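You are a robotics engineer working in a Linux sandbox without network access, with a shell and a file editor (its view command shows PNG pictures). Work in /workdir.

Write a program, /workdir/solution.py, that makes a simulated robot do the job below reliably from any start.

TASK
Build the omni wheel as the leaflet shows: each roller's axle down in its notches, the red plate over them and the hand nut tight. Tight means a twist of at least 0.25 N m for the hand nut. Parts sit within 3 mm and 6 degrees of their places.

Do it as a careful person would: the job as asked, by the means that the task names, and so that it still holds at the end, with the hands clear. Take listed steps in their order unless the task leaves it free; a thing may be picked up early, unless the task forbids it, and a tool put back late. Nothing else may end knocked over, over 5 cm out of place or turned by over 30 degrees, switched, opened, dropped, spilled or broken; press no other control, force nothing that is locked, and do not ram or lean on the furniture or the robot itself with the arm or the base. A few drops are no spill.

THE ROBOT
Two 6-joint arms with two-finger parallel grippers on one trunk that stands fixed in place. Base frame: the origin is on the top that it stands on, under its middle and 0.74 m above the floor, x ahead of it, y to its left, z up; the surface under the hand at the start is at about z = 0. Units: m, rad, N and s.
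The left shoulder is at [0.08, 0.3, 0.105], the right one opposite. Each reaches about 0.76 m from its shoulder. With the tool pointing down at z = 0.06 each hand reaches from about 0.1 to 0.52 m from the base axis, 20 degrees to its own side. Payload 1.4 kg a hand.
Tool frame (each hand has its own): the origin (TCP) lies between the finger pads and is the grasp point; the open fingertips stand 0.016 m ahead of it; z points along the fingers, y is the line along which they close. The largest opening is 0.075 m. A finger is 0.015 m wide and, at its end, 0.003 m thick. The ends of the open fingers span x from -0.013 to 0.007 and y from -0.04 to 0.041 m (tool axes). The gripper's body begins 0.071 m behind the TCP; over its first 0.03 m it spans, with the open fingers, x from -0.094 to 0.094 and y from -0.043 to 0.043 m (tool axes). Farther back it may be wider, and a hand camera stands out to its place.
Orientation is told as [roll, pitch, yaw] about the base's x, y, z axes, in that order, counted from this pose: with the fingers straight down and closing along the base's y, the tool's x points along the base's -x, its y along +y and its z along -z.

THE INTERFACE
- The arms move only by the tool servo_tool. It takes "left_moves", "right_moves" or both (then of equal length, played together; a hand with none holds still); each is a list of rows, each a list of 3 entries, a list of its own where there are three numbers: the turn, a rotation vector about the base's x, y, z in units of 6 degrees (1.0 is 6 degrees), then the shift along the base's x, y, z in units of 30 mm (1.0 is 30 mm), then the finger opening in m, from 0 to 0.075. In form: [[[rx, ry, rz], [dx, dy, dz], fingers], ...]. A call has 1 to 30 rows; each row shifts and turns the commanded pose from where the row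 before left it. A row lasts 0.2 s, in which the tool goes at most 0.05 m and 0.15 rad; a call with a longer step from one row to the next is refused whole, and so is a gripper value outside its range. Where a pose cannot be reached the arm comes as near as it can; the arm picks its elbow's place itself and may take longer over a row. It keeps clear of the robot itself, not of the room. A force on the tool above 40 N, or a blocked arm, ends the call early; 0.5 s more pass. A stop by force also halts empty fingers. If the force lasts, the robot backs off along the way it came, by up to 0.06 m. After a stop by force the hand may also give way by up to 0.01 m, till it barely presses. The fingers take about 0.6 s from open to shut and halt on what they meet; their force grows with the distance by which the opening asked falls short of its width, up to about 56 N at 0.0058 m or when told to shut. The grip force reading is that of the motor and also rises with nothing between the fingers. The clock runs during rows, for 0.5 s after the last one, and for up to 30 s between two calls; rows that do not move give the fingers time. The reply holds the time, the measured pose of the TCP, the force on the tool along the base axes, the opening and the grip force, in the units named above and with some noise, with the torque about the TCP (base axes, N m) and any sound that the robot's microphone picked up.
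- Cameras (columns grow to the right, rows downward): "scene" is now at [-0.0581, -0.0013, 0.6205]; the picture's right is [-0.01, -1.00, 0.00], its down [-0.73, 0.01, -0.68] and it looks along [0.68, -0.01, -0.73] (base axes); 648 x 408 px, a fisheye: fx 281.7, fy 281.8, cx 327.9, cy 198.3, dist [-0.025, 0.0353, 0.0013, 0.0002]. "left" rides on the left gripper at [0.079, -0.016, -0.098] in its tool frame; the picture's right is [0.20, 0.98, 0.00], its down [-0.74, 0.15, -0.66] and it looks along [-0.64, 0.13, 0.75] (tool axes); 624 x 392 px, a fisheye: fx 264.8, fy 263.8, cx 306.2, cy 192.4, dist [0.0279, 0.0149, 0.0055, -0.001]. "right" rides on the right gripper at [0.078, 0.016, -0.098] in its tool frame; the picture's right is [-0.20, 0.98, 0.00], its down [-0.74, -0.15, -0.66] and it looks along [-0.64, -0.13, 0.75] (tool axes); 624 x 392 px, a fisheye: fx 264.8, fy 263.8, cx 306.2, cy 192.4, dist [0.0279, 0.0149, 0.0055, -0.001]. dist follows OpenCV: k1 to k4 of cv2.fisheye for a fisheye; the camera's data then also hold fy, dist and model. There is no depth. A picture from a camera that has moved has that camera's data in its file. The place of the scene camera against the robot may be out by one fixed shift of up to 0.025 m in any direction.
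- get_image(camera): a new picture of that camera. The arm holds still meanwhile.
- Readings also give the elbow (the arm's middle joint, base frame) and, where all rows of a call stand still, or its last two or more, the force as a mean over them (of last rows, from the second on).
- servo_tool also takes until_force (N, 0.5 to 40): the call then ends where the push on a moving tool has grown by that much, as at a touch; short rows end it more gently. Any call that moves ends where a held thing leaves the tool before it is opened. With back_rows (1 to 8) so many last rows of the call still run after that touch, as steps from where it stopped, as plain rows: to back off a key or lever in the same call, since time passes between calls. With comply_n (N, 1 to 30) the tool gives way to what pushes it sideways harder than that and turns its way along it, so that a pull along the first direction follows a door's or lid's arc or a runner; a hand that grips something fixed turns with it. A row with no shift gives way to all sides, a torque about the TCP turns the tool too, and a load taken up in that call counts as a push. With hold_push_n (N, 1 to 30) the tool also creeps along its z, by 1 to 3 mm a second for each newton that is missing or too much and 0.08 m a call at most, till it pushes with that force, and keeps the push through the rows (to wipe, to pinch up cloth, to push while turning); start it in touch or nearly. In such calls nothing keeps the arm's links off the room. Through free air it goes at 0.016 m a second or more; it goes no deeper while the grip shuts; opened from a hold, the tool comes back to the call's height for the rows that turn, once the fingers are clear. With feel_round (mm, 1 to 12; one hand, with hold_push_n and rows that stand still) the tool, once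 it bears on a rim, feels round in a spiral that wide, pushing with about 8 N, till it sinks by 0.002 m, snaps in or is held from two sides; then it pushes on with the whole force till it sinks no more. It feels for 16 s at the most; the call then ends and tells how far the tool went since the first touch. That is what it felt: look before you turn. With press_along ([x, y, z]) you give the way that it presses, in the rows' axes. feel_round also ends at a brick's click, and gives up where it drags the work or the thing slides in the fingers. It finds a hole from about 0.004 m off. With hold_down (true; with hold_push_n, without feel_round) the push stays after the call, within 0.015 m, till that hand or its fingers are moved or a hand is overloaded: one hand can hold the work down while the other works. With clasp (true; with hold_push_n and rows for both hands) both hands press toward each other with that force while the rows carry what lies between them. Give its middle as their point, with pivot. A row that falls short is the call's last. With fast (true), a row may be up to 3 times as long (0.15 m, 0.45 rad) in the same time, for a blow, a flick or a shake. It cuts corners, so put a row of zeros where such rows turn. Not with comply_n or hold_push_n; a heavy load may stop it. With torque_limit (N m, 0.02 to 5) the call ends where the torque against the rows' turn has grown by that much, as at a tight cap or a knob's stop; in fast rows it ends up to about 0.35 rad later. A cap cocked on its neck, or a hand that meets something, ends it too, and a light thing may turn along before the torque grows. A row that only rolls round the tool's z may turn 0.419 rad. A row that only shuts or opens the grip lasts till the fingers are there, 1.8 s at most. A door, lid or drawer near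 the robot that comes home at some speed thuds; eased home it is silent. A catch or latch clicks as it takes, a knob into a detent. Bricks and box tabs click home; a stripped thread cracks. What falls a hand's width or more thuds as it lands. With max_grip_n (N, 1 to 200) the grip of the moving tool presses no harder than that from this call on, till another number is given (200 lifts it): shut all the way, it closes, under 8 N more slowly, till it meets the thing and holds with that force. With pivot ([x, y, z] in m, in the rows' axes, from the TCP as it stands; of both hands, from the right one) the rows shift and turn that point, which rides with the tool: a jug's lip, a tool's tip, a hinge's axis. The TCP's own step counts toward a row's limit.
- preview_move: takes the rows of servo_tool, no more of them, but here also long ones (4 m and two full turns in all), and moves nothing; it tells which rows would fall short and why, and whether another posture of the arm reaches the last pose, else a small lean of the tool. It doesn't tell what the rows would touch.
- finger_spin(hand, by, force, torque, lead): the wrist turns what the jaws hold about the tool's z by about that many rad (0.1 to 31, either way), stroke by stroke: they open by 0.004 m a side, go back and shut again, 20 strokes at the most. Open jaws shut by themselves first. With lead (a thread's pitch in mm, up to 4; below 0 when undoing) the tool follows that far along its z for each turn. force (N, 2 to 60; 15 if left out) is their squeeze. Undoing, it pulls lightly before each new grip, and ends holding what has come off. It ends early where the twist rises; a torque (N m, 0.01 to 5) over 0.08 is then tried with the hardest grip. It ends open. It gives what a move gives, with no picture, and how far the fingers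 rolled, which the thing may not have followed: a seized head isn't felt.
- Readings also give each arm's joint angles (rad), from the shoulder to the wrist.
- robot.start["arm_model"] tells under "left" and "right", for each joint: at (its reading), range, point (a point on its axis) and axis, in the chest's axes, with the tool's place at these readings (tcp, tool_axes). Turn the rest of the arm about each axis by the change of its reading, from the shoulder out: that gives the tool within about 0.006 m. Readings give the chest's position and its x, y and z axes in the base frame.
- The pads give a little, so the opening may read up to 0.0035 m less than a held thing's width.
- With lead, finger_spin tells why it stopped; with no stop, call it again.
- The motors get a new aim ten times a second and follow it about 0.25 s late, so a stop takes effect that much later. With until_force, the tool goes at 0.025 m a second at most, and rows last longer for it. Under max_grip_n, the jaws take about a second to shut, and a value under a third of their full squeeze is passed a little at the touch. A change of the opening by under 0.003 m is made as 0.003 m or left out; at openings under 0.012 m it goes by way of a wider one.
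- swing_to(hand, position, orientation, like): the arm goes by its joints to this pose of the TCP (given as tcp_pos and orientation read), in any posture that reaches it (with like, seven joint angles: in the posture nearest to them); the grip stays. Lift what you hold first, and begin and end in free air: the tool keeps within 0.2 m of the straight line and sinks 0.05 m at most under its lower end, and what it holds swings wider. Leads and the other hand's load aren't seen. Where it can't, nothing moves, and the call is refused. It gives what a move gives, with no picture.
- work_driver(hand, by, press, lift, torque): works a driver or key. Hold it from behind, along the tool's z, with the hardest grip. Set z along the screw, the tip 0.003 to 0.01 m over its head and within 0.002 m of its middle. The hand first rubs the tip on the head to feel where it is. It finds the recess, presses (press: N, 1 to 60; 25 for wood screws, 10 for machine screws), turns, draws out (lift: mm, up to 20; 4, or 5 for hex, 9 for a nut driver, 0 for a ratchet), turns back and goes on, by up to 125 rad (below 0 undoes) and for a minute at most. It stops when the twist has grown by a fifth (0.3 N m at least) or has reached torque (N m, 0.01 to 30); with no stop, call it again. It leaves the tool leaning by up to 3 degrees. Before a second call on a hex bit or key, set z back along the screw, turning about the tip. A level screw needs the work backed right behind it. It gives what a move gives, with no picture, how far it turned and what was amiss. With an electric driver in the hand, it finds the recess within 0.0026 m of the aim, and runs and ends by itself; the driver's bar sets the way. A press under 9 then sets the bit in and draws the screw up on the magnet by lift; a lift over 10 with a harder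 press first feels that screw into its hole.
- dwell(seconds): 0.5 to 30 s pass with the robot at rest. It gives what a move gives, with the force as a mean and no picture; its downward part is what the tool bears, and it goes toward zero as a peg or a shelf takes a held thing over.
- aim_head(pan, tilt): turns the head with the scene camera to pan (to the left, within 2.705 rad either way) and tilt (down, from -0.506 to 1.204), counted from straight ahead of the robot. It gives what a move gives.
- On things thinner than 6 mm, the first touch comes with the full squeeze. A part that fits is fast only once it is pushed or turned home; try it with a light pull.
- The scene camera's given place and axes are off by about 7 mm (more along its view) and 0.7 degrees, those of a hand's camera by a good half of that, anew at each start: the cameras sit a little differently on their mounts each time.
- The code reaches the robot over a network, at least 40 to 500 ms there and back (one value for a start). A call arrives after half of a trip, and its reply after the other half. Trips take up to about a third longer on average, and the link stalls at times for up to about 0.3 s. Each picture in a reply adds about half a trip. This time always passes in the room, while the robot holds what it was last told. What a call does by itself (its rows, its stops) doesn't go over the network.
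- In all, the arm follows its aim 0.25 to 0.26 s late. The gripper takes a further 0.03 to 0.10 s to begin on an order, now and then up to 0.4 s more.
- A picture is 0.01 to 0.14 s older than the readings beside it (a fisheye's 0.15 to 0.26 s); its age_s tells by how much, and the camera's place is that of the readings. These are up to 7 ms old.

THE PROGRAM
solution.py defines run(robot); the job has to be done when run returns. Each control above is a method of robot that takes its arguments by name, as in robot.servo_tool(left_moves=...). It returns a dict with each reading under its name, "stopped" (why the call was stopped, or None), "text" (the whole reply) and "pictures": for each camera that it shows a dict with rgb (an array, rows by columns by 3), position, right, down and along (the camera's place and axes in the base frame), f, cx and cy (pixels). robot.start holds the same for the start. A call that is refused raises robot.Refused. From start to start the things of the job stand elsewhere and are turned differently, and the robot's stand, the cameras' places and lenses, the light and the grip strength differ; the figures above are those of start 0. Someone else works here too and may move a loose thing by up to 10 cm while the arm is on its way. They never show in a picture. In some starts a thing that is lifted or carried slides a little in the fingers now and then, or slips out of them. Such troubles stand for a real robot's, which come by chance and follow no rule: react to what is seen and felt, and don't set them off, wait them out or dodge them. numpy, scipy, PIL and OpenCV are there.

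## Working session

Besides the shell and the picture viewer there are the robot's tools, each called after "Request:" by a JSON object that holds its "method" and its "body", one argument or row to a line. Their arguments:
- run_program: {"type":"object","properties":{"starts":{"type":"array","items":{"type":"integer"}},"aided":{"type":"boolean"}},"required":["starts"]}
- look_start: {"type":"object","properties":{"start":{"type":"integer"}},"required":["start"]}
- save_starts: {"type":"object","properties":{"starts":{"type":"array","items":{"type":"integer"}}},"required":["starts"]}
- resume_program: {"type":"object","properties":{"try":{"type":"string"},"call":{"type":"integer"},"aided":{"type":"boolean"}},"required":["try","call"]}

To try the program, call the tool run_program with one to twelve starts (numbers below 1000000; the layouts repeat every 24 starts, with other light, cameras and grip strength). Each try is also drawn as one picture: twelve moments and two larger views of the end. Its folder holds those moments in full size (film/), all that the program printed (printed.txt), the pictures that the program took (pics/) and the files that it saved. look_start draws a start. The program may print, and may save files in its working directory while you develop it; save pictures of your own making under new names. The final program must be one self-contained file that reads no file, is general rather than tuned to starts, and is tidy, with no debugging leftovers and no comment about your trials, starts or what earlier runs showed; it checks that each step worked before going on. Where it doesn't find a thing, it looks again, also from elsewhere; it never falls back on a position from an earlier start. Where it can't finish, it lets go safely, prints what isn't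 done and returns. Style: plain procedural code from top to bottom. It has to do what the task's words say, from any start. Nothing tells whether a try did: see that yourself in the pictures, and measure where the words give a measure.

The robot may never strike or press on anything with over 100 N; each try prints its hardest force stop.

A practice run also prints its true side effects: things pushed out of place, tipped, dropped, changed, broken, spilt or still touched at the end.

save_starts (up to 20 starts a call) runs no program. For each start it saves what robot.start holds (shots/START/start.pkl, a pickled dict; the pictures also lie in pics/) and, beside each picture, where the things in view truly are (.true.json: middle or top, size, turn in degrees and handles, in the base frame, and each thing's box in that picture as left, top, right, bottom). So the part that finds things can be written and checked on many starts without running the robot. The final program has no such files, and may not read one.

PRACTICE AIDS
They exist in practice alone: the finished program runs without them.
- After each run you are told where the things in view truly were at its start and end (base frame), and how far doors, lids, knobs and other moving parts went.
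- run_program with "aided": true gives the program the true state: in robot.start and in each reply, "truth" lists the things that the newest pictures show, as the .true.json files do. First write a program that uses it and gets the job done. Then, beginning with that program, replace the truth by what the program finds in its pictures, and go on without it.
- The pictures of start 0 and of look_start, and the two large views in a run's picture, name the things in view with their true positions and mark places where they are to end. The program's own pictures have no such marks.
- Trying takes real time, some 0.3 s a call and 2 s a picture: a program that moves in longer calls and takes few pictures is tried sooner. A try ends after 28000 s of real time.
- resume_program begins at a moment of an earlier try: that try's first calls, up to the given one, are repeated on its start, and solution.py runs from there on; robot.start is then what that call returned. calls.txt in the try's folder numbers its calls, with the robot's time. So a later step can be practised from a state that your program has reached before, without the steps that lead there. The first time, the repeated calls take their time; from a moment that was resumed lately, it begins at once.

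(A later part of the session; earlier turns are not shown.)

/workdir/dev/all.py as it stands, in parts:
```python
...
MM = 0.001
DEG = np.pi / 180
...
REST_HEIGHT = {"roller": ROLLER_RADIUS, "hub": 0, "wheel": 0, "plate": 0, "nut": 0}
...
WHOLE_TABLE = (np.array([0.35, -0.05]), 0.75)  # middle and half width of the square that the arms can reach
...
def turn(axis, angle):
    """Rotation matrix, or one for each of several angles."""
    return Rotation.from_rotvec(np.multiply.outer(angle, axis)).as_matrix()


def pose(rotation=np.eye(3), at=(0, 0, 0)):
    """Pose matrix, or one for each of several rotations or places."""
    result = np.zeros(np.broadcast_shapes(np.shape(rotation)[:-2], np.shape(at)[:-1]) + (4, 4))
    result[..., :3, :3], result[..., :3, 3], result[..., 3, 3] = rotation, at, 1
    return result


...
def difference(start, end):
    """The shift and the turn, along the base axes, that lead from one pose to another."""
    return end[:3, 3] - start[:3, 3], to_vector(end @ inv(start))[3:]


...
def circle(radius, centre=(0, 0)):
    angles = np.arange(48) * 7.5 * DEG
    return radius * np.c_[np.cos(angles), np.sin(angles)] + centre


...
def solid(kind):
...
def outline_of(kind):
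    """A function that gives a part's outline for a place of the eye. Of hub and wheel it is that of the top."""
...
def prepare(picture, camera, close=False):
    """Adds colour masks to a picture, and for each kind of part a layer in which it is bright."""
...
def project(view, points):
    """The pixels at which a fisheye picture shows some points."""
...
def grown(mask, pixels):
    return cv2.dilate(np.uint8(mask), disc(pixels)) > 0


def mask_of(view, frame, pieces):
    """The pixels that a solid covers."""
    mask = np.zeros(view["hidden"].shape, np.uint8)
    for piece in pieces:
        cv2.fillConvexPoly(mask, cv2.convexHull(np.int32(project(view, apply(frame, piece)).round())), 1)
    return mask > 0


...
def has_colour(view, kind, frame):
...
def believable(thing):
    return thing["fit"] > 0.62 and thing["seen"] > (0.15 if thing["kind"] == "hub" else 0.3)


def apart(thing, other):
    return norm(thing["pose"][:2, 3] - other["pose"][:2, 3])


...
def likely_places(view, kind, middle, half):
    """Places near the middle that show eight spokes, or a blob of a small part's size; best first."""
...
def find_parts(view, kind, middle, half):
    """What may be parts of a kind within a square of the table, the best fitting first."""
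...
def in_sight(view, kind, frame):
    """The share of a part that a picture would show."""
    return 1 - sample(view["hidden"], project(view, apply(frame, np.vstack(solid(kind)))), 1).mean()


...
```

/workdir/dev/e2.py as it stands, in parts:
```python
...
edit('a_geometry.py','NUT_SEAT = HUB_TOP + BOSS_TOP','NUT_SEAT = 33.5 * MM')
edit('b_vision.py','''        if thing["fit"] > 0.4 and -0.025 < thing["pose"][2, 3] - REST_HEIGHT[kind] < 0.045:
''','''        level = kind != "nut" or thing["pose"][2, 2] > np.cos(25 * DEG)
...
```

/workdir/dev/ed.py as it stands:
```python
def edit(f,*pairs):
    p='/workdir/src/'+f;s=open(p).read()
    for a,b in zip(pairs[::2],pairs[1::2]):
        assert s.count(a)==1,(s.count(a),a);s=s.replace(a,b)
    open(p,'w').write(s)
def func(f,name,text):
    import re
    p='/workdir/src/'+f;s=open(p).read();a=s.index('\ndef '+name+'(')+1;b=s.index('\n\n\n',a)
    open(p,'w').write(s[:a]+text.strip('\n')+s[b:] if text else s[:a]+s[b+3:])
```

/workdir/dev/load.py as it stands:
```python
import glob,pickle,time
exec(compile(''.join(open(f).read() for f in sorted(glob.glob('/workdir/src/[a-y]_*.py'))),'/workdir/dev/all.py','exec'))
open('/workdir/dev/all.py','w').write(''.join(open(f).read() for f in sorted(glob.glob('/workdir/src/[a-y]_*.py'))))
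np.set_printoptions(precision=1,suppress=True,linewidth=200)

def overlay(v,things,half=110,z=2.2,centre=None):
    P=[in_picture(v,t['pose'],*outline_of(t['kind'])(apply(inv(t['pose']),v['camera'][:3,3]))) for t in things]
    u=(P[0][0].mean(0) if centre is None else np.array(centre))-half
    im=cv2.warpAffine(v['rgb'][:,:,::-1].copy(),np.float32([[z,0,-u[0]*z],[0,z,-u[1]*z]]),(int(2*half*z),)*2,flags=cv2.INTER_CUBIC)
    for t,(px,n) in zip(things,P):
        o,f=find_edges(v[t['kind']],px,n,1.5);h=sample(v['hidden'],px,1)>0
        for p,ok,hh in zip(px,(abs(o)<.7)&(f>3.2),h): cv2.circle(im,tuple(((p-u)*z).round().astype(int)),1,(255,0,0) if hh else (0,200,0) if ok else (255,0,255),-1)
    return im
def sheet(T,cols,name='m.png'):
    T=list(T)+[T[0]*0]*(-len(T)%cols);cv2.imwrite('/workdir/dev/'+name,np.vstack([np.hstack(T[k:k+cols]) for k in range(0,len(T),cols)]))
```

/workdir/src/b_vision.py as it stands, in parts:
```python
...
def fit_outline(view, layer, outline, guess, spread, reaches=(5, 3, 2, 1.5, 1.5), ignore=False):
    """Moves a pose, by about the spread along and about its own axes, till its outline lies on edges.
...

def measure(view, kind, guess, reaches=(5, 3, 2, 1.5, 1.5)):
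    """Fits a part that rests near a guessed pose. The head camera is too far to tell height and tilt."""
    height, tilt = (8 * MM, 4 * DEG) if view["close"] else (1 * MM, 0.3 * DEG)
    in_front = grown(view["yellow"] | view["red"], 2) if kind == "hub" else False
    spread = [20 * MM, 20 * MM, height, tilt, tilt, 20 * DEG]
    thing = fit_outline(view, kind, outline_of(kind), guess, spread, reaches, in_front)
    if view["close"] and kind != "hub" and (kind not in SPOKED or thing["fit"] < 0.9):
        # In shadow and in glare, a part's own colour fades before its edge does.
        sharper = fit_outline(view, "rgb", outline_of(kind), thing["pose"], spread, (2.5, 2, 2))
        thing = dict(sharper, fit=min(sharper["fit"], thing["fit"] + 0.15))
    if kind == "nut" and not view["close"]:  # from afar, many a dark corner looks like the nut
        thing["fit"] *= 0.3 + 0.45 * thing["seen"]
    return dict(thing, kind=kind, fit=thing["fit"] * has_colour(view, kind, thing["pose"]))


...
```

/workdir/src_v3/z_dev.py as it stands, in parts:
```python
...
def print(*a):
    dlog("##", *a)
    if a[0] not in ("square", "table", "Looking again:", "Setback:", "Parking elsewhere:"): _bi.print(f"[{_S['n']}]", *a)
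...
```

```bash
cd /workdir && dev/L 026_start44 255 320 'lag\|survey\|seats\|  > \|learn wheel' 215 | cut -c1-190 | head -50;  dev/L 026_start44 340 600 'lag\|survey\|seats\|  > \|learn wheel' 215 | cut -c1-190 | tail -12
```

```text
[255] held plate fit 0.77/1.00 seen 0.82 [-1. 0.2 23.6] axis [ -0.2 -0.2 -57.3] was [-1.1 0.2 23.8] at [ 432.6 -240.4 17. ] ([0.432, -0.24, 0.026], -134.0, 0)
[255] line 0.0 [ 0.8 -0.2 -0.1] [-0.1 0.2 0.3]
[260] nut 0.04 [-0. 0. 53.8 -0. -0. -0.3] ([0.185, 0.01, 0.009], 15.0, 0) ([0.432, -0.24, 0.026], 136.0, 0)
[260] MARK nut 667
[260] room 0 225.0
[261] grasp right nut [185.7 9.5 -1.1 -0. -0. 15.1] 0.3 [120. 0. 0.]
[263] learn nut fit 0.97 seen 1.00 sur 9841 miss [-1.4 0.6 3.2 0.4 -0.2 0. ] err [-0.8 0.1 -0.4 0.9 1.6 -1.8] at [185. 9.8 1.7 0. -0. 13.2] ([0.185, 0.01, 0.009], 15.0, 0)
[265] learn nut fit 0.96 seen 1.00 sur 0 miss [ 0.5 -0.7 1.4 0.5 -0. -0. ] err [-0.8 0.1 -0.4 0.9 1.6 -1.8] at [185.2 9.6 2.3 0.1 -0. 13.2] ([0.185, 0.01, 0.009], 15.0, 0)
[270] held nut fit 0.93/1.00 seen 0.49 [-4.5 -0.1 21.5] axis [ 0.3 0.4 -57.3] was [-4.8 1.2 23. ] at [187.3 9.1 50.7] ([0.186, 0.01, 0.056], 15.0, 0)
[272] held nut fit 0.85/1.00 seen 0.49 [-4.7 -0.1 22. ] axis [ 1.6 0.4 -57.3] was [-4.5 -0.1 21.5] at [ 431.8 -241.7 78.9] ([0.432, -0.239, 0.09], -8.0, 1)
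[272] line 7.0 [ 1.7 -0.1 19.3] [-0.5 0.9 1. ]
[274] held nut fit 0.84/1.00 seen 0.49 [-4.6 0.2 21.9] axis [ 1. -1.9 -57.3] was [-4.6 -0.1 21.7] at [ 433.2 -243. 62.8] ([0.433, -0.241, 0.074], -9.0, 0)
[274] line 7.0 [-0.2 0.7 3.2] [0.3 0.4 1. ]
[276] line 0.0 [-1.4 -0. -2.9] [-0.7 -0.2 -0.1]
[278] held nut fit 0.71/1.00 seen 0.53 [-3.6 1.2 20.3] axis [ 2.8 -9.9 -56.4] was [-4.6 0. 21.8] at [ 431.4 -246.2 66.2] ([0.432, -0.243, 0.076], -10.0, 1)
[278] line 7.0 [-2.2 -3.2 6.3] [9.2 2.2 7.5]
[278] ## Setback: the nut could not be lined up with its place
[279] put right [ 360. -380. 0. 0. 0. -30.] 1.0
[281] down [ 362.2 -380. 0.5 -0.1 -0.6 -29.8]
[291] nut 0.16 [-0. 0. 53.1 -0. -0. -0.9] ([0.359, -0.376, 0.009], -36.0, 0) ([0.432, -0.24, 0.026], 136.0, 0)
[291] MARK nut 756
[291] room 0 225.0
[292] grasp right nut [ 362.1 -377.8 -0.8 0. 0.1 23.5] 0.2 [-120. 0. 0.]
[294] learn nut fit 0.96 seen 1.00 sur 31086 miss [-4.1 0. -2.6 0.5 0.1 -0. ] err [-0.6 -0.2 -0.2 0.1 1.9 -1. ] at [ 359.3 -378.6 -0.2 0. 0. 22.9] ([0.359, -0.376, 0.009], -36.0, 0)
[296] learn nut fit 0.93 seen 1.00 sur 1 miss [-0.7 -0.9 -2. 0.1 0.8 -0.1] err [-0.7 -0.2 -0.2 0. 1.9 -1. ] at [ 359.2 -378.9 -0.4 0. 0.1 22.8] ([0.359, -0.376, 0.009], -36.0, 0)
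[301] held nut fit 0.97/1.00 seen 0.51 [-4.7 -0. 23.4] axis [ -0.4 -0.5 -57.3] was [-4.3 -0.7 22. ] at [ 358.7 -378.9 45.1] ([0.359, -0.376, 0.056], -36.0, 1)
[304] held nut fit 0.93/1.00 seen 0.52 [-4.5 0.1 23.3] axis [ -0. -1.1 -57.3] was [-4.7 -0. 23.4] at [ 431.8 -242.1 79.3] ([0.431, -0.24, 0.09], 170.0, 0)
[304] line 7.0 [ 0.9 -1.1 19.2] [ 1.2 -0.2 0.2]
[306] held nut fit 0.84/1.00 seen 0.52 [-4. 0.8 22.3] axis [ 1.5 -8.4 -56.7] was [-4.6 0. 23.3] at [ 432.2 -243.9 60.6] ([0.432, -0.241, 0.071], 170.0, 1)
[306] line 7.0 [-0.6 -1.1 1. ] [7.7 2.1 6.7]
[308] held nut fit 0.88/1.00 seen 0.52 [-4.5 -0.1 23.2] axis [ 0. 0.8 -57.3] was [-4. 0.8 22.3] at [ 434.6 -243. 57.6] ([0.432, -0.242, 0.069], 163.0, 9)
[308] line 7.0 [-1.3 0.6 -1.6] [-9. -1.9 -8.3]
[310] held nut fit 0.89/1.00 seen 0.51 [-4. 0.2 22.6] axis [ -1.1 -1.2 -57.3] was [-4.5 -0.1 23.2] at [ 433.5 -240.9 62.5] ([0.432, -0.238, 0.073], 172.0, 0)
[310] line 7.0 [2.1 0.7 2.5] [ 0.4 -0.7 0.9]
[312] held nut fit 0.73/1.00 seen 0.52 [-3.8 0.9 22.1] axis [ 1.5 -8.4 -56.7] was [-4.2 0.1 22.9] at [ 433.1 -243.8 60.4] ([0.433, -0.241, 0.07], 171.0, 1)
[312] line 7.0 [-0.9 -0.8 0.6] [8.3 2.4 7.5]
[314] held nut fit 0.86/1.00 seen 0.52 [-4.4 0.1 23.1] axis [ 0.3 -0.5 -57.3] was [-3.8 0.9 22.1] at [ 434.4 -242.2 57.6] ([0.432, -0.241, 0.069], 163.0, 8)
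[314] line 7.0 [-0.6 0.2 -1.4] [-7.5 -1.3 -7. ]
[315] ## Setback: the nut could not be lined up with its place
[317] put right [ 360. -380. 0. -0. -0. -150.] 1.0
[319] down [ 361.7 -379.3 -3. 0.9 0.2 -149.8]

[424] nut 0.64 [ 0.2 0.1 36.6 0. 0.4 28.8] ([0.435, -0.244, 0.047], -45.0, 0) ([0.435, -0.244, 0.026], 17.0, 0)
[431] nut 0.73 [ 0.2 0.2 36. -0.1 0.4 44.9] ([0.436, -0.246, 0.047], 135.0, 0) ([0.436, -0.246, 0.026], -1.0, 0)
[438] nut 0.6 [ 0.1 0.2 35.6 -0.4 0.3 1.2] ([0.435, -0.245, 0.046], -44.0, 0) ([0.435, -0.245, 0.026], -16.0, 0)
[445] nut 0.59 [ 0.1 0.2 35.3 -0.3 0.3 14.9] ([0.434, -0.244, 0.046], 135.0, 0) ([0.434, -0.244, 0.026], -29.0, 0)
[452] nut 0.8 [ 0.1 0.2 34.8 -0.2 0.2 29.3] ([0.434, -0.242, 0.045], -45.0, 0) ([0.434, -0.242, 0.026], -44.0, 0)
[459] nut 0.68 [ 0.1 0.1 34.1 -0.2 0.3 41.4] ([0.435, -0.242, 0.045], 136.0, 0) ([0.435, -0.242, 0.026], -57.0, 0)
[485] twists [ 0. -2. 3. 3. -3. 2. -2. -4. 0. -3. -3. -5. -7. -1. 6. 21. 36. 35. 39.] 0.08 60.940000000000026
[487] nut 0.56 [-0. 0.1 33.5 -0.3 -0. -8.7] ([0.436, -0.243, 0.044], -43.0, 0) ([0.436, -0.243, 0.026], -65.0, 0)
[497] twists [ 0. 29. 39.] 0.08 51.59
[499] nut 0.71 [-0.1 -0.1 32.9 0.3 -0.2 -9. ] ([0.436, -0.243, 0.044], -59.0, 0) ([0.436, -0.243, 0.026], -80.0, 0)
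[501] ## The wheel is built; the nut took 0.39 N m.
```

```bash
cd /workdir/dev && cat >> load.py <<'EOF'
def load_view(f):
    d=pickle.load(open(f,'rb'))
    v=prepare(dict(d['pic'],rgb=cv2.imdecode(d['png'],1)),d['camera'],d['close'])
    v['hidden']=np.unpackbits(d['hidden'])[:v['hidden'].size].reshape(v['hidden'].shape)>0
    return d,v
EOF
cat > t_held.py <<'EOF'
from load import *
T=[]
for n in (274,278,304,306,308,310,312,314):
    d,v=load_view(f'/workdir/runs/026_start44/v/{n:04d}_held.pkl')
    v['rgb']=np.uint8(255*(v['rgb']/255)**.6)
    T.append(overlay(v,d['things'],half=60,z=3))
sheet(T,4)
EOF
python t_held.py
```

```text
(no output)
```

View /workdir/dev/m.png

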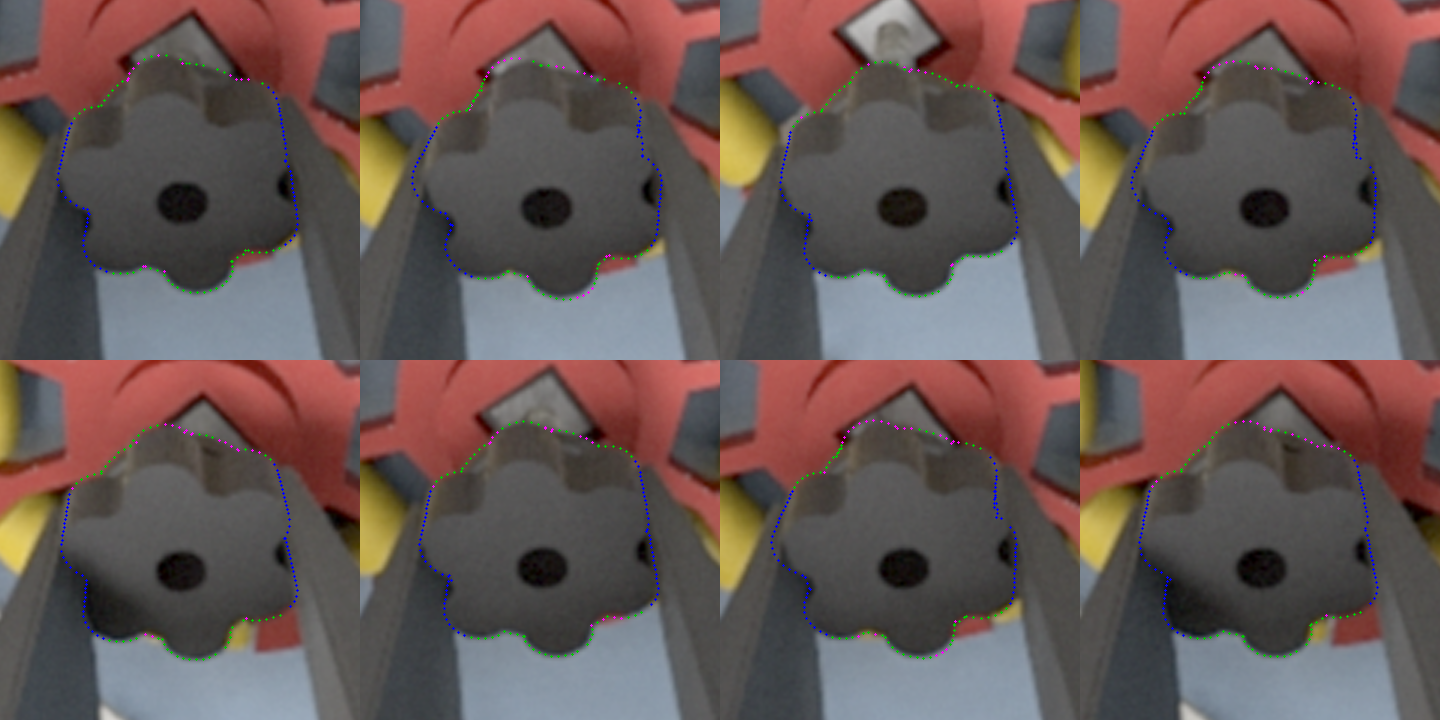

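```bash
cd /workdir/dev && cp -r ../src ../src_v4 && python - <<'EOF'
from ed import *
edit('b_vision.py','''def measure(view, kind, guess, reaches=(5, 3, 2, 1.5, 1.5)):''','''def measure(view, kind, guess, reaches=(5, 3, 2, 1.5, 1.5), play=1.0):''',
'''    spread = [20 * MM, 20 * MM, height, tilt, tilt, 20 * DEG]
    thing = fit_outline(view, kind, outline_of(kind), guess, spread, reaches, in_front)''','''    spread = np.array([20 * MM, 20 * MM, height, tilt, tilt, 20 * DEG]) * play
    thing = fit_outline(view, kind, outline_of(kind), guess, spread, reaches, in_front)''')
EOF
cat > t_held2.py <<'EOF'
from load import *
import collections
R=collections.defaultdict(list)
for f in sorted(glob.glob('/workdir/runs/02[36]*/v/*_held.pkl')):
    d,v=load_view(f);arm=d['arm'];held=arm['held'];kind=held['kind']
    if held['looks']<1 or kind=='roller' and len(R[kind])>250: continue
    tool=v['camera']@inv(arm['mount']);before=tool@held['pose']
    st=fit_outline(v,kind,outline_of(kind),before,[0.1*MM]*3+[0.1*DEG]*3,(1.5,))['fit']
    row=[st]
    for play in(1,.25,.1):
        t=measure(v,kind,before,play=play);sh,sp=difference(before,t['pose'])
        row+=[t['fit'],norm((sh@tool[:3,:3])[:2])/MM,norm(sp)/DEG]
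    R[kind].append(row)
    if row[2]>1.0 or row[3]>4: print(f[14:],kind,np.round(row,2).tolist())
np.set_printoptions(precision=2)
for k,A in R.items(): print(k,len(A));print(np.percentile(A,[0,5,50,90,97,100],axis=0))
EOF
python t_held2.py
```

```text
023_start10/v/0039_held.pkl roller [0.81, 0.97, 0.66, 4.13, 0.95, 0.45, 0.97, 0.94, 0.27, 0.6]
023_start10/v/0181_held.pkl roller [0.58, 0.85, 0.08, 4.13, 0.79, 0.1, 0.81, 0.81, 0.15, 0.77]
023_start10/v/0262_held.pkl roller [0.82, 0.71, 0.3, 7.47, 0.75, 0.05, 0.56, 0.74, 0.03, 0.18]
023_start10/v/0264_held.pkl roller [0.72, 0.94, 0.05, 8.85, 0.9, 0.58, 2.66, 0.87, 0.63, 0.45]
023_start16/v/0143_held.pkl roller [0.92, 0.94, 0.33, 4.22, 0.92, 0.19, 0.76, 0.9, 0.1, 0.54]
023_start16/v/0184_held.pkl roller [0.63, 0.93, 1.0, 4.13, 0.92, 0.72, 0.82, 0.92, 0.5, 0.16]
023_start17/v/0332_held.pkl nut [0.77, 0.54, 5.04, 9.9, 0.69, 0.13, 0.83, 0.73, 0.08, 0.46]
023_start17/v/0334_held.pkl nut [0.66, 0.57, 2.37, 4.95, 0.57, 2.63, 1.48, 0.65, 0.44, 0.81]
023_start19/v/0103_held.pkl roller [0.78, 0.89, 1.05, 2.92, 0.87, 0.67, 0.94, 0.89, 0.51, 0.65]
023_start3/v/0031_held.pkl roller [0.54, 0.82, 0.94, 5.43, 0.73, 0.38, 1.02, 0.75, 0.42, 1.39]
023_start3/v/0033_held.pkl roller [0.71, 0.88, 1.23, 6.32, 0.9, 0.63, 2.15, 0.93, 0.5, 2.18]
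023_start4/v/0130_held.pkl roller [0.95, 0.95, 0.5, 4.1, 0.94, 0.17, 1.11, 0.94, 0.08, 0.43]
023_start4/v/0210_held.pkl roller [0.88, 0.74, 0.3, 9.72, 0.74, 3.44, 3.26, 0.89, 0.02, 0.2]
023_start4/v/0255_held.pkl roller [0.75, 0.86, 0.31, 4.66, 0.85, 0.21, 1.19, 0.85, 0.29, 0.76]
023_start6/v/0510_held.pkl nut [0.81, 0.88, 1.26, 1.35, 0.88, 1.12, 0.87, 0.87, 0.88, 0.26]
026_start36/v/0279_held.pkl nut [0.9, 0.92, 0.49, 5.61, 0.88, 0.27, 2.97, 0.86, 0.16, 0.7]
026_start44/v/0278_held.pkl nut [0.84, 0.71, 1.61, 12.24, 0.88, 0.06, 0.62, 0.88, 0.09, 0.24]
026_start44/v/0306_held.pkl nut [0.75, 0.84, 1.0, 10.25, 0.9, 0.08, 0.81, 0.9, 0.11, 0.28]
026_start44/v/0308_held.pkl nut [0.6, 0.88, 1.03, 12.26, 0.79, 0.36, 4.33, 0.74, 0.2, 1.4]
026_start44/v/0312_held.pkl nut [0.73, 0.73, 0.98, 11.17, 0.89, 0.31, 0.83, 0.87, 0.19, 0.62]
026_start44/v/0314_held.pkl nut [0.64, 0.86, 1.06, 10.54, 0.82, 0.45, 4.38, 0.73, 0.21, 1.21]
026_start44/v/0344_held.pkl nut [0.84, 0.72, 1.84, 14.29, 0.94, 0.25, 0.38, 0.89, 0.16, 0.09]
roller 251
[[0.42 0.59 0.   0.17 0.57 0.   0.08 0.54 0.01 0.02]
 [0.53 0.73 0.03 0.53 0.74 0.03 0.13 0.72 0.02 0.05]
 [0.78 0.91 0.26 1.68 0.9  0.19 0.44 0.9  0.18 0.22]
 [0.94 0.95 0.68 3.09 0.95 0.54 0.82 0.95 0.48 0.61]
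 [0.97 0.97 0.94 4.13 0.97 0.71 1.13 0.97 0.6  0.87]
 [1.   1.   1.23 9.72 1.   3.44 3.26 1.   0.74 2.18]]
plate 141
[[0.34 0.69 0.   0.01 0.69 0.   0.01 0.69 0.   0.01]
 [0.74 0.73 0.01 0.02 0.73 0.01 0.02 0.73 0.01 0.02]
 [0.86 0.86 0.04 0.07 0.86 0.04 0.07 0.86 0.04 0.07]
 [0.9  0.91 0.14 0.28 0.91 0.14 0.27 0.91 0.14 0.27]
 [0.91 0.92 0.2  0.75 0.92 0.2  0.75 0.92 0.2  0.74]
 [0.93 0.93 0.27 3.1  0.93 0.26 3.1  0.93 0.26 3.1 ]]
nut 66
[[ 0.6   0.54  0.01  0.28  0.57  0.02  0.23  0.65  0.02  0.09]
 [ 0.71  0.72  0.11  0.38  0.8   0.06  0.29  0.76  0.05  0.13]
 [ 0.83  0.89  0.41  1.41  0.89  0.27  0.7   0.88  0.19  0.29]
 [ 0.88  0.94  1.02  7.76  0.93  0.61  1.59  0.92  0.43  0.67]
 [ 0.91  0.95  1.86 12.24  0.94  0.78  3.03  0.93  0.56  0.87]
 [ 0.94  0.96  5.04 14.29  0.96  2.63  4.38  0.96  0.88  1.4 ]]
```

```bash
cd /workdir && dev/L 026_start45 130 400 'lag\|seats\|  > \|learn hub\|held\|line ' 215 | cut -c1-190 | head -70
```

```text
[142] MARK roller 5 348
[143] survey h0.98[275. -80.] n0.75[324. 265.] p0.99[ 261. -553.] r1.00[183. 245.]
[143] grasp right roller [182.9 245.4 12.4 -0.1 0.1 127.4] 2.9 [ -0. 0. -38.]
[146] learn roller fit 0.99 seen 1.00 sur 10445 miss [ 0.7 -4.7 10.8 0.5 -0.8 0. ] err [ 0.3 -1.4 1.4 3. 0.3 5.8] at [183.5 246.2 20.6 0.1 0. 131.6] ([0.183, 0.246, 0.012], -50.0, 0)
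[146] grasp right roller [183.5 246.2 20.6 0.1 0. 131.6] 3.1 [ -0. 0. -45.]
[148] learn roller fit 0.95 seen 1.00 sur 2 miss [-1.9 -2.1 0.3 0. -0.8 -0.5] err [ 0.5 -1.3 1.4 3. 0.3 5.7] at [183.7 245.8 20.6 0.1 -0. 131.3] ([0.183, 0.246, 0.012], -50.0, 0)
[150] learn roller fit 0.98 seen 1.00 sur 4 miss [ 2.6 1.8 -0.5 -5.5 -1.5 0.3] err [ 0.2 -1.2 1.5 3.1 0.3 5.3] at [183.8 245.2 19.7 0.2 -0.2 131. ] ([0.183, 0.246, 0.012], -50.0, 0)
[155] put right [ 480. -400. 12. 0. 0. 60.] 2.7
[158] down [ 481.2 -401.4 11.8 -0.5 -0.2 60.1]
[162] survey h0.98[275. -80.] n0.75[324. 265.] p0.64[ 261. -553.] r0.91[ 482. -409.]
[162] grasp right roller [ 481.5 -408.8 11.4 -0. 0. 57.2] 0.2 [-0. 0. 0.]
[164] learn roller fit 0.96 seen 0.94 sur 32003 miss [ 3.3 4.9 0.8 -1.8 -1. -0. ] err [ 0.2 -1.1 1.3 3. 0.3 5.1] at [ 478.8 -403.8 12.1 -0.1 -0.1 61.5] ([0.476, -0.405, 0.012], -120.0, 9)
[164] grasp right roller [ 478.8 -403.8 12.1 -0.1 -0.1 61.5] 0.0 [-0. 0. 0.]
[166] learn roller fit 0.93 seen 1.00 sur 3 miss [ 0.3 0.2 1. -0.3 -3.3 -0.1] err [ 0.1 -1. 1.3 3.2 0.3 4.5] at [ 478.2 -403.6 12.2 -0. -0.2 60.7] ([0.476, -0.405, 0.012], -120.0, 9)
[168] learn roller fit 0.96 seen 1.00 sur 2 miss [-0.7 -0. 0.4 -0.4 -3.6 0.1] err [ 0.2 -0.9 1.4 3.2 -0.1 4.6] at [ 477.8 -403.7 12.2 0. -0.3 61. ] ([0.476, -0.405, 0.012], -120.0, 9)
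[185] MARK roller 6 452
[186] survey h1.00[276. -82.] n0.75[324. 265.] p0.99[ 261. -553.]
[193] survey h1.00[276. -82.] n0.75[324. 265.] p0.98[ 260. -553.]
[198] survey h1.00[276. -82.] n0.75[324. 265.] p0.98[ 260. -553.]
[203] survey h1.00[276. -82.] n0.58[324. 264.] r0.93[394. 160.] p0.98[ 260. -553.]
[204] grasp left roller [394.1 160.4 12.3 2.4 0.3 40.1] 0.3 [-0. 0. 0.]
[206] learn roller fit 0.95 seen 1.00 sur 16232 miss [-0.1 -2.4 0.9 2.2 -1.7 0. ] err [-0.1 0.1 0.1 0.7 -0.3 -0. ] at [394.6 159.8 12.1 0.3 -0. 41.1] ([0.395, 0.154, 0.012], -140.0, 0)
[208] learn roller fit 0.98 seen 1.00 sur 4 miss [-0.2 -2.1 0.3 0. -1.1 -0. ] err [-0.1 0.4 0.6 -1. -1.2 0.2] at [394.3 157.2 12.3 0.1 -0.2 41.3] ([0.395, 0.154, 0.012], -140.0, 0)
[213] put left [ 40. 120. 12. 0. 0. 0.] 2.5
[215] down [ 39. 118.7 17.9 -0.3 0.2 -0.4]
[220] survey h1.00[276. -82.] n0.75[324. 265.] p0.98[ 260. -553.]
[226] survey h1.00[276. -82.] n0.75[324. 265.] p0.98[ 260. -553.] r1.00[ 39. 113.]
[226] grasp right roller [ 38.9 112.7 12.7 -0. 0. -1.3] 0.9 [-0. 0. 0.]
[229] learn roller fit 0.96 seen 1.00 sur 2551 miss [ 2.6 -2.2 8.3 -3.1 0.9 0. ] err [ 0.2 -0.7 0.6 3.1 -0.4 3.9] at [ 39.6 112.1 19.5 -0.5 0. -0.2] ([0.039, 0.112, 0.012], 179.0, 9)
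[229] grasp right roller [ 39.6 112.1 19.5 -0.5 0. -0.2] 0.3 [-0. 0. 0.]
[231] learn roller fit 0.95 seen 1.00 sur 3 miss [ 1.5 -0.7 0.1 -0. -1.3 0.6] err [ 0.3 -0.7 0.6 2.9 -0.3 4. ] at [ 39.5 111.8 19.6 -0.4 -0. 0.2] ([0.039, 0.112, 0.012], 179.0, 9)
[233] learn roller fit 0.93 seen 1.00 sur 1 miss [-1.2 0.4 0.3 -2.6 -1. 0.5] err [ 0.2 -0.8 0.7 2.9 -0.2 4. ] at [ 39.3 112. 19.9 -0.8 -0. 0.3] ([0.039, 0.112, 0.012], 179.0, 9)
[252] MARK roller 7 624
[253] survey h0.99[275. -84.] n0.75[324. 265.] p0.98[ 261. -553.]
[260] survey h0.99[275. -84.] n0.75[324. 265.] p0.98[ 260. -552.]
[265] survey h0.99[275. -84.] n0.75[324. 265.] p0.98[ 260. -552.]
[270] survey h0.99[275. -84.] n0.66[324. 264.] p0.98[ 260. -552.]
[275] survey h0.99[275. -84.] n0.75[324. 265.] p0.97[ 260. -552.]
[280] survey h0.99[275. -84.] n0.75[324. 265.] p0.97[ 260. -552.]
[285] survey h0.99[275. -84.] n0.71[323. 264.] p0.97[ 260. -552.]
[290] ## Setback: no loose roller is to be found within reach
[291] survey h0.99[275. -84.] n0.75[324. 265.] p0.98[ 260. -553.]
[298] room 0.18784301044894797 230.00000000000003
[298] MARK roller 7 757
[299] survey h1.00[275. -82.] n0.75[324. 265.] p0.98[ 260. -553.]
[306] survey h1.00[275. -82.] n0.75[324. 265.] p0.98[ 261. -553.]
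[311] survey h1.00[275. -82.] n0.75[324. 265.] p0.98[ 261. -553.]
[316] survey h1.00[275. -82.] n0.67[324. 264.] p0.98[ 261. -553.]
[321] survey h1.00[275. -82.] n0.75[324. 265.] p0.98[ 260. -552.]
[326] survey h1.00[275. -82.] n0.75[324. 265.] p0.98[ 260. -552.]
[331] survey h1.00[275. -82.] n0.71[323. 264.] p0.98[ 260. -552.]
[335] ## Setback: no loose roller is to be found within reach
[336] survey h1.00[275. -82.] n0.75[324. 265.] p0.98[ 261. -553.]
[343] room 0.20382009256582856 230.00000000000003
[343] MARK roller 7 871
[344] survey h0.99[274. -80.] n0.75[324. 265.] r0.77[133. 31.] p0.98[ 261. -553.]
[344] grasp right roller [133.4 30.8 11.9 0. 0. 105.1] 0.4 [-0. 0. 0.]
[346] learn roller fit 1.00 seen 1.00 sur 6930 miss [-2.2 1.7 1.9 0.9 -1.6 0. ] err [ 0.4 -0.4 -0.6 4.3 0.5 3.6] at [134.4 30.1 12.6 0.4 0. 178.7] ([0.135, 0.032, 0.012], 178.0, 0)
[346] grasp right roller [134.4 30.1 12.6 0.4 0. 178.7] 0.6 [180. 0. 0.]
[348] learn roller fit 0.98 seen 1.00 sur 3 miss [ 2.3 0.8 3.5 -0.5 -1.5 -0.9] err [ 0.3 -0.4 -0.7 4.4 0.2 3.6] at [134.9 29.4 13.4 0.4 0. 178.3] ([0.135, 0.032, 0.012], 178.0, 0)
[350] learn roller fit 0.96 seen 1.00 sur 3 miss [-0.2 -1. 0.9 -2.4 4.6 0.3] err [ 0.4 -0.3 -0.5 4.3 0.2 3.6] at [135.1 29.1 13.7 -0.2 -0. 178.3] ([0.135, 0.032, 0.012], 178.0, 0)
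[372] MARK plate 935
[372] ## square hub [6.4 3.9]
[373] survey h0.98[274. -79.] n0.75[324. 265.] p0.94[ 261. -553.]
[380] survey h0.98[274. -79.] n0.75[324. 265.] p0.99[ 261. -553.]
[380] grasp right plate [ 260.5 -552.8 -0.2 -0.3 0.1 26.9] 0.4 [-90. 0. 0.]
[382] learn plate fit 0.87 seen 0.93 sur 22960 miss [ 5.4 1.5 0.4 -0.8 1.1 0. ] err [ 0.1 -0.8 -1.7 5.2 0.7 4.4] at [ 263.6 -549.1 0.3 -0.7 0.7 28.3] ([0.258, -0.548, 0.009], -108.0, 0)
[384] learn plate fit 0.89 seen 0.88 sur 1 miss [-0.1 -1.1 0.1 -0.1 -0. 0.1] err [ 0. -0.8 -1.5 5.1 0.7 4.3] at [ 263.5 -549.5 0.4 -0.7 0.7 28.1] ([0.258, -0.548, 0.009], -108.0, 0)
[390] ## square plate [1.9 3.3]
```

```bash
cd /workdir/dev && cat > t_s45.py <<'EOF'
from load import *
T=[]
for n in (260,344):
    d,v=load_view(f'/workdir/runs/026_start45/v/{n:04d}_survey.pkl')
    im=v['rgb'][:,:,::-1].copy();im[v['hidden']]//=2
    for t in d['truth']:
        if t['name'].endswith('roller'): cv2.circle(im,tuple(project(v,np.array(t['centre'])).astype(int)),12,(0,0,255),1)
    T.append(im)
    print(np.round(likely_places(v,'roller',*WHOLE_TABLE)*1000)[:,:2].tolist())
    print([(round(t['fit'],2),(t['pose'][:2,3]*1000).round()) for t in find_parts(v,'roller',*WHOLE_TABLE)])
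    t=measure(v,'roller',pose(turn(Z,178*DEG),(.135,.032,.012)),(2,1.5,1.5));print(t['fit'],t['seen'],has_colour(v,'roller',t['pose']))
    T.append(cv2.copyMakeBorder(overlay(v,[t],half=51,z=4),0,0,0,240,0))
sheet(T,2)
EOF
python t_s45.py
```

```text
[[270.0, -502.0], [296.0, -524.0], [300.0, -560.0], [242.0, -500.0], [284.0, -584.0], [132.0, 30.0], [226.0, 146.0], [284.0, 142.0], [284.0, 82.0], [222.0, 84.0], [204.0, -308.0], [294.0, -334.0], [204.0, -336.0], [248.0, -336.0], [248.0, -286.0], [266.0, -554.0]]
[]
0.0 1.0 False
[[196.0, -300.0], [198.0, -340.0], [226.0, 146.0], [284.0, 140.0], [284.0, 92.0], [120.0, 32.0]]
[(np.float64(0.77), array([133.,  31.]))]
1.0 0.2828282828282828 True
```

View /workdir/dev/m.png

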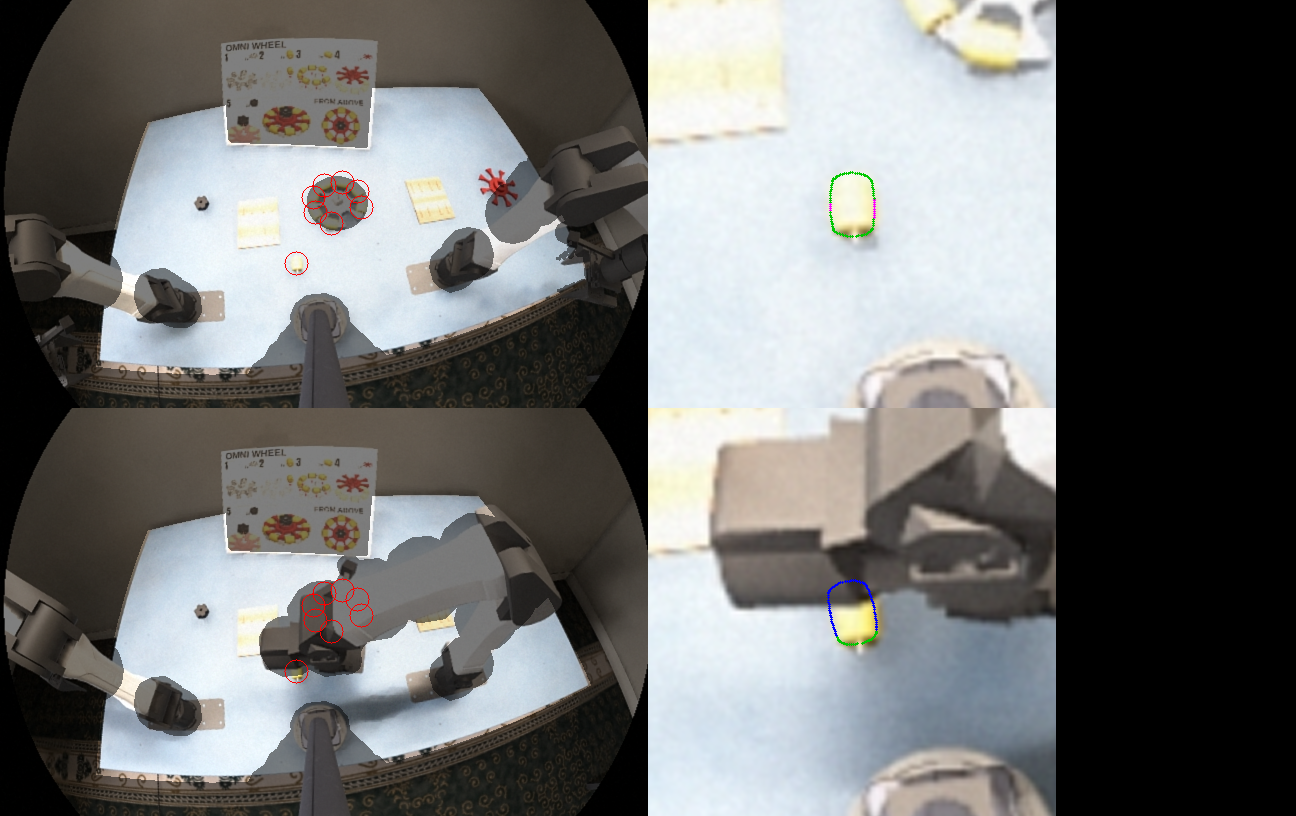

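```bash
cd /workdir/dev && cat > t_recall.py <<'EOF'
from load import *
import sys,collections
from multiprocessing import Pool
cv2.setNumThreads(1)
def one(f):
    d,v=load_view(f);out=[]
    hub=[t for t in d['truth'] if t['name'].endswith('hub')]
    for kind in('roller','plate','nut'):
        found=find_parts(v,kind,*WHOLE_TABLE);tr=[t for t in d['truth'] if t['name'].endswith(kind)]
        for t in tr:
            P=pose(turn(Z,t['yaw']*DEG),[*t['centre'][:2],REST_HEIGHT[kind]])
            if in_sight(v,kind,P)>.9 and t['centre'][2]<.03:
                m=[x['fit'] for x in found if apart(x,{'pose':P})<.03]
                out.append((kind,'ok' if m and max(m)>.62 else 'weak' if m else 'miss',f,t['centre']))
        for x in found:
            if not any(norm(x['pose'][:2,3]-t['centre'][:2])<.04 for t in tr): out.append((kind,'false' if believable(x) else 'falseweak',f,x['pose'][:3,3].round(3).tolist()))
    return out
if __name__=='__main__':
    fs=[]
    for r in sorted(glob.glob('/workdir/runs/'+sys.argv[1])):
        g=sorted(glob.glob(r+'/v/*_survey.pkl'));fs+=g[::max(1,len(g)//5)]
    R=sum(Pool(2).map(one,fs),[])
    print(len(fs),sorted(collections.Counter(r[:2] for r in R).items()))
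    for r in R:
        if r[1] in('miss','false','weak'): print(r[0],r[1],r[2][14:],r[3])
EOF
time python t_recall.py '02[36]_*'; python - <<'EOF'
from load import *
d,v=load_view('/workdir/runs/026_start45/v/0260_survey.pkl')
m=mask_of(v,pose(turn(Z,178*DEG),(.135,.032,.012)),solid('roller'))
print(np.percentile(v['rgb'][m],[10,50,90],axis=0),np.percentile(v['roller'][m],[10,50,90]),np.percentile(v['roller'][grown(m,6)&~grown(m,3)],[10,50,90]))
EOF
```

```text
146 [(('nut', 'falseweak'), 55), (('nut', 'miss'), 2), (('nut', 'ok'), 137), (('nut', 'weak'), 3), (('plate', 'ok'), 26), (('roller', 'miss'), 15), (('roller', 'ok'), 368), (('roller', 'weak'), 2)]
nut miss 023_start7/v/0004_survey.pkl [0.15, -0.256, 0.009]
nut weak 023_start7/v/0408_survey.pkl [0.15, -0.256, 0.009]
nut miss 023_start7/v/0692_survey.pkl [0.15, -0.256, 0.009]
roller miss 023_start8/v/0004_survey.pkl [0.147, -0.061, 0.012]
roller miss 023_start8/v/0004_survey.pkl [0.349, -0.271, 0.012]
roller weak 023_start8/v/0004_survey.pkl [0.091, -0.496, 0.012]
roller miss 023_start8/v/0015_survey.pkl [0.147, -0.061, 0.012]
roller miss 023_start8/v/0015_survey.pkl [0.349, -0.271, 0.012]
roller weak 023_start8/v/0015_survey.pkl [0.359, -0.04, 0.012]
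roller miss 023_start8/v/0015_survey.pkl [0.213, -0.2, 0.012]
nut weak 023_start8/v/0015_survey.pkl [0.376, 0.088, 0.009]
roller miss 023_start8/v/0050_survey.pkl [0.147, -0.061, 0.012]
roller miss 023_start8/v/0050_survey.pkl [0.349, -0.271, 0.012]
nut weak 026_start25/v/0292_survey.pkl [0.168, 0.044, 0.009]
roller miss 026_start45/v/0004_survey.pkl [0.395, 0.154, 0.012]
roller miss 026_start45/v/0004_survey.pkl [0.135, 0.032, 0.012]
roller miss 026_start45/v/0004_survey.pkl [0.102, -0.111, 0.012]
roller miss 026_start45/v/0004_survey.pkl [0.258, -0.22, 0.012]
roller miss 026_start45/v/0220_survey.pkl [0.039, 0.112, 0.012]
roller miss 026_start45/v/0220_survey.pkl [0.135, 0.032, 0.012]
roller miss 026_start45/v/0280_survey.pkl [0.135, 0.032, 0.012]
roller miss 026_start45/v/0321_survey.pkl [0.135, 0.032, 0.012]
[[199.7 188.7 150.4]
 [245.  244.  215.5]
 [251.  249.  231. ]] [13.7 26.  43. ] [-9. -6. -4.]
real	1m7.866s
user	2m6.694s
sys	0m2.811s
```

```bash
cd /workdir/dev && cat > t_s8.py <<'EOF'
from load import *
T=[]
for f in ('023_start8/v/0015','023_start7/v/0004'):
    d,v=load_view(f'/workdir/runs/{f}_survey.pkl')
    im=v['rgb'][:,:,::-1].copy();im[v['hidden']]//=2
    for t in d['truth']:
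        k=t['name'].split()[-1]
        if k in('roller','nut'):
            P=pose(turn(Z,t['yaw']*DEG),[*t['centre'][:2],REST_HEIGHT[k]])
            fo=fit_outline(v,k,outline_of(k),P,[.02,.02,.001,.005,.005,.3],(3,2,1.5,1.5));m=mask_of(v,fo['pose'],solid(k))
            print(k,t['centre'],round(fo['fit'],2),has_colour(v,k,fo['pose']),np.median(v['rgb'][m],axis=0),np.percentile(v['roller'][m],[10,50,90]),np.median(v['roller'][grown(m,6)&~grown(m,3)]))
    T.append(im)
sheet(T,2)
EOF
python t_s8.py
```

```text
roller [0.147, -0.061, 0.012] 0.97 False [254. 255. 230.] [ 3. 21. 58.] 0.0
roller [0.359, 0.165, 0.012] 0.86 True [252. 255. 223.] [ 2.  22.5 90. ] -7.0
roller [0.349, -0.271, 0.012] 0.96 False [251. 255. 215.] [ 1. 20. 51.] -9.0
roller [0.359, -0.04, 0.012] 0.62 True [254. 255. 230.] [ 0.  19.5 71.1] 0.0
roller [0.196, -0.303, 0.012] 0.98 True [253. 255. 217.] [ 4. 25. 88.] -3.0
roller [0.091, -0.496, 0.012] 0.93 True [251.5 254.  212. ] [ 4.7 26.  68.3] 0.0
roller [0.213, -0.2, 0.012] 0.68 False [255.  255.  234.5] [ 0.  14.5 65. ] 0.0
roller [0.416, -0.439, 0.012] 1.0 True [158. 152. 124.] [ -7.   19.  101.2] -18.5
nut [0.376, 0.088, 0.009] 0.81 True [131. 128. 134.] [-21. -12. -10.] -6.0
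roller [0.112, -0.081, 0.017] 1.0 True [252. 245. 184.] [35. 47. 82.] 31.0
roller [0.197, -0.031, 0.012] 0.98 True [239.5 234.  173. ] [26.5 49.  71. ] -5.0
roller [0.256, -0.392, 0.012] 1.0 True [232. 231. 168.] [26. 52. 75.] -5.0
roller [0.282, -0.125, 0.012] 0.98 True [244. 234. 186.] [23. 45. 92.] -6.0
roller [0.553, -0.437, 0.012] 0.95 True [218. 214. 155.] [21.8 51.  91.8] -11.0
roller [0.184, -0.488, 0.012] 0.51 False [253. 249. 244.] [-2.  3. 35.] -1.0
roller [0.49, -0.309, 0.012] 0.97 True [226.  219.5 165. ] [18.5 49.5 89. ] -10.5
roller [0.601, -0.536, 0.012] 0.95 True [198. 193. 128.] [21.8 56.  96.4] -10.0
nut [0.15, -0.256, 0.009] 0.9 True [167. 155. 139.] [-2.  3.  6.] -6.0
```

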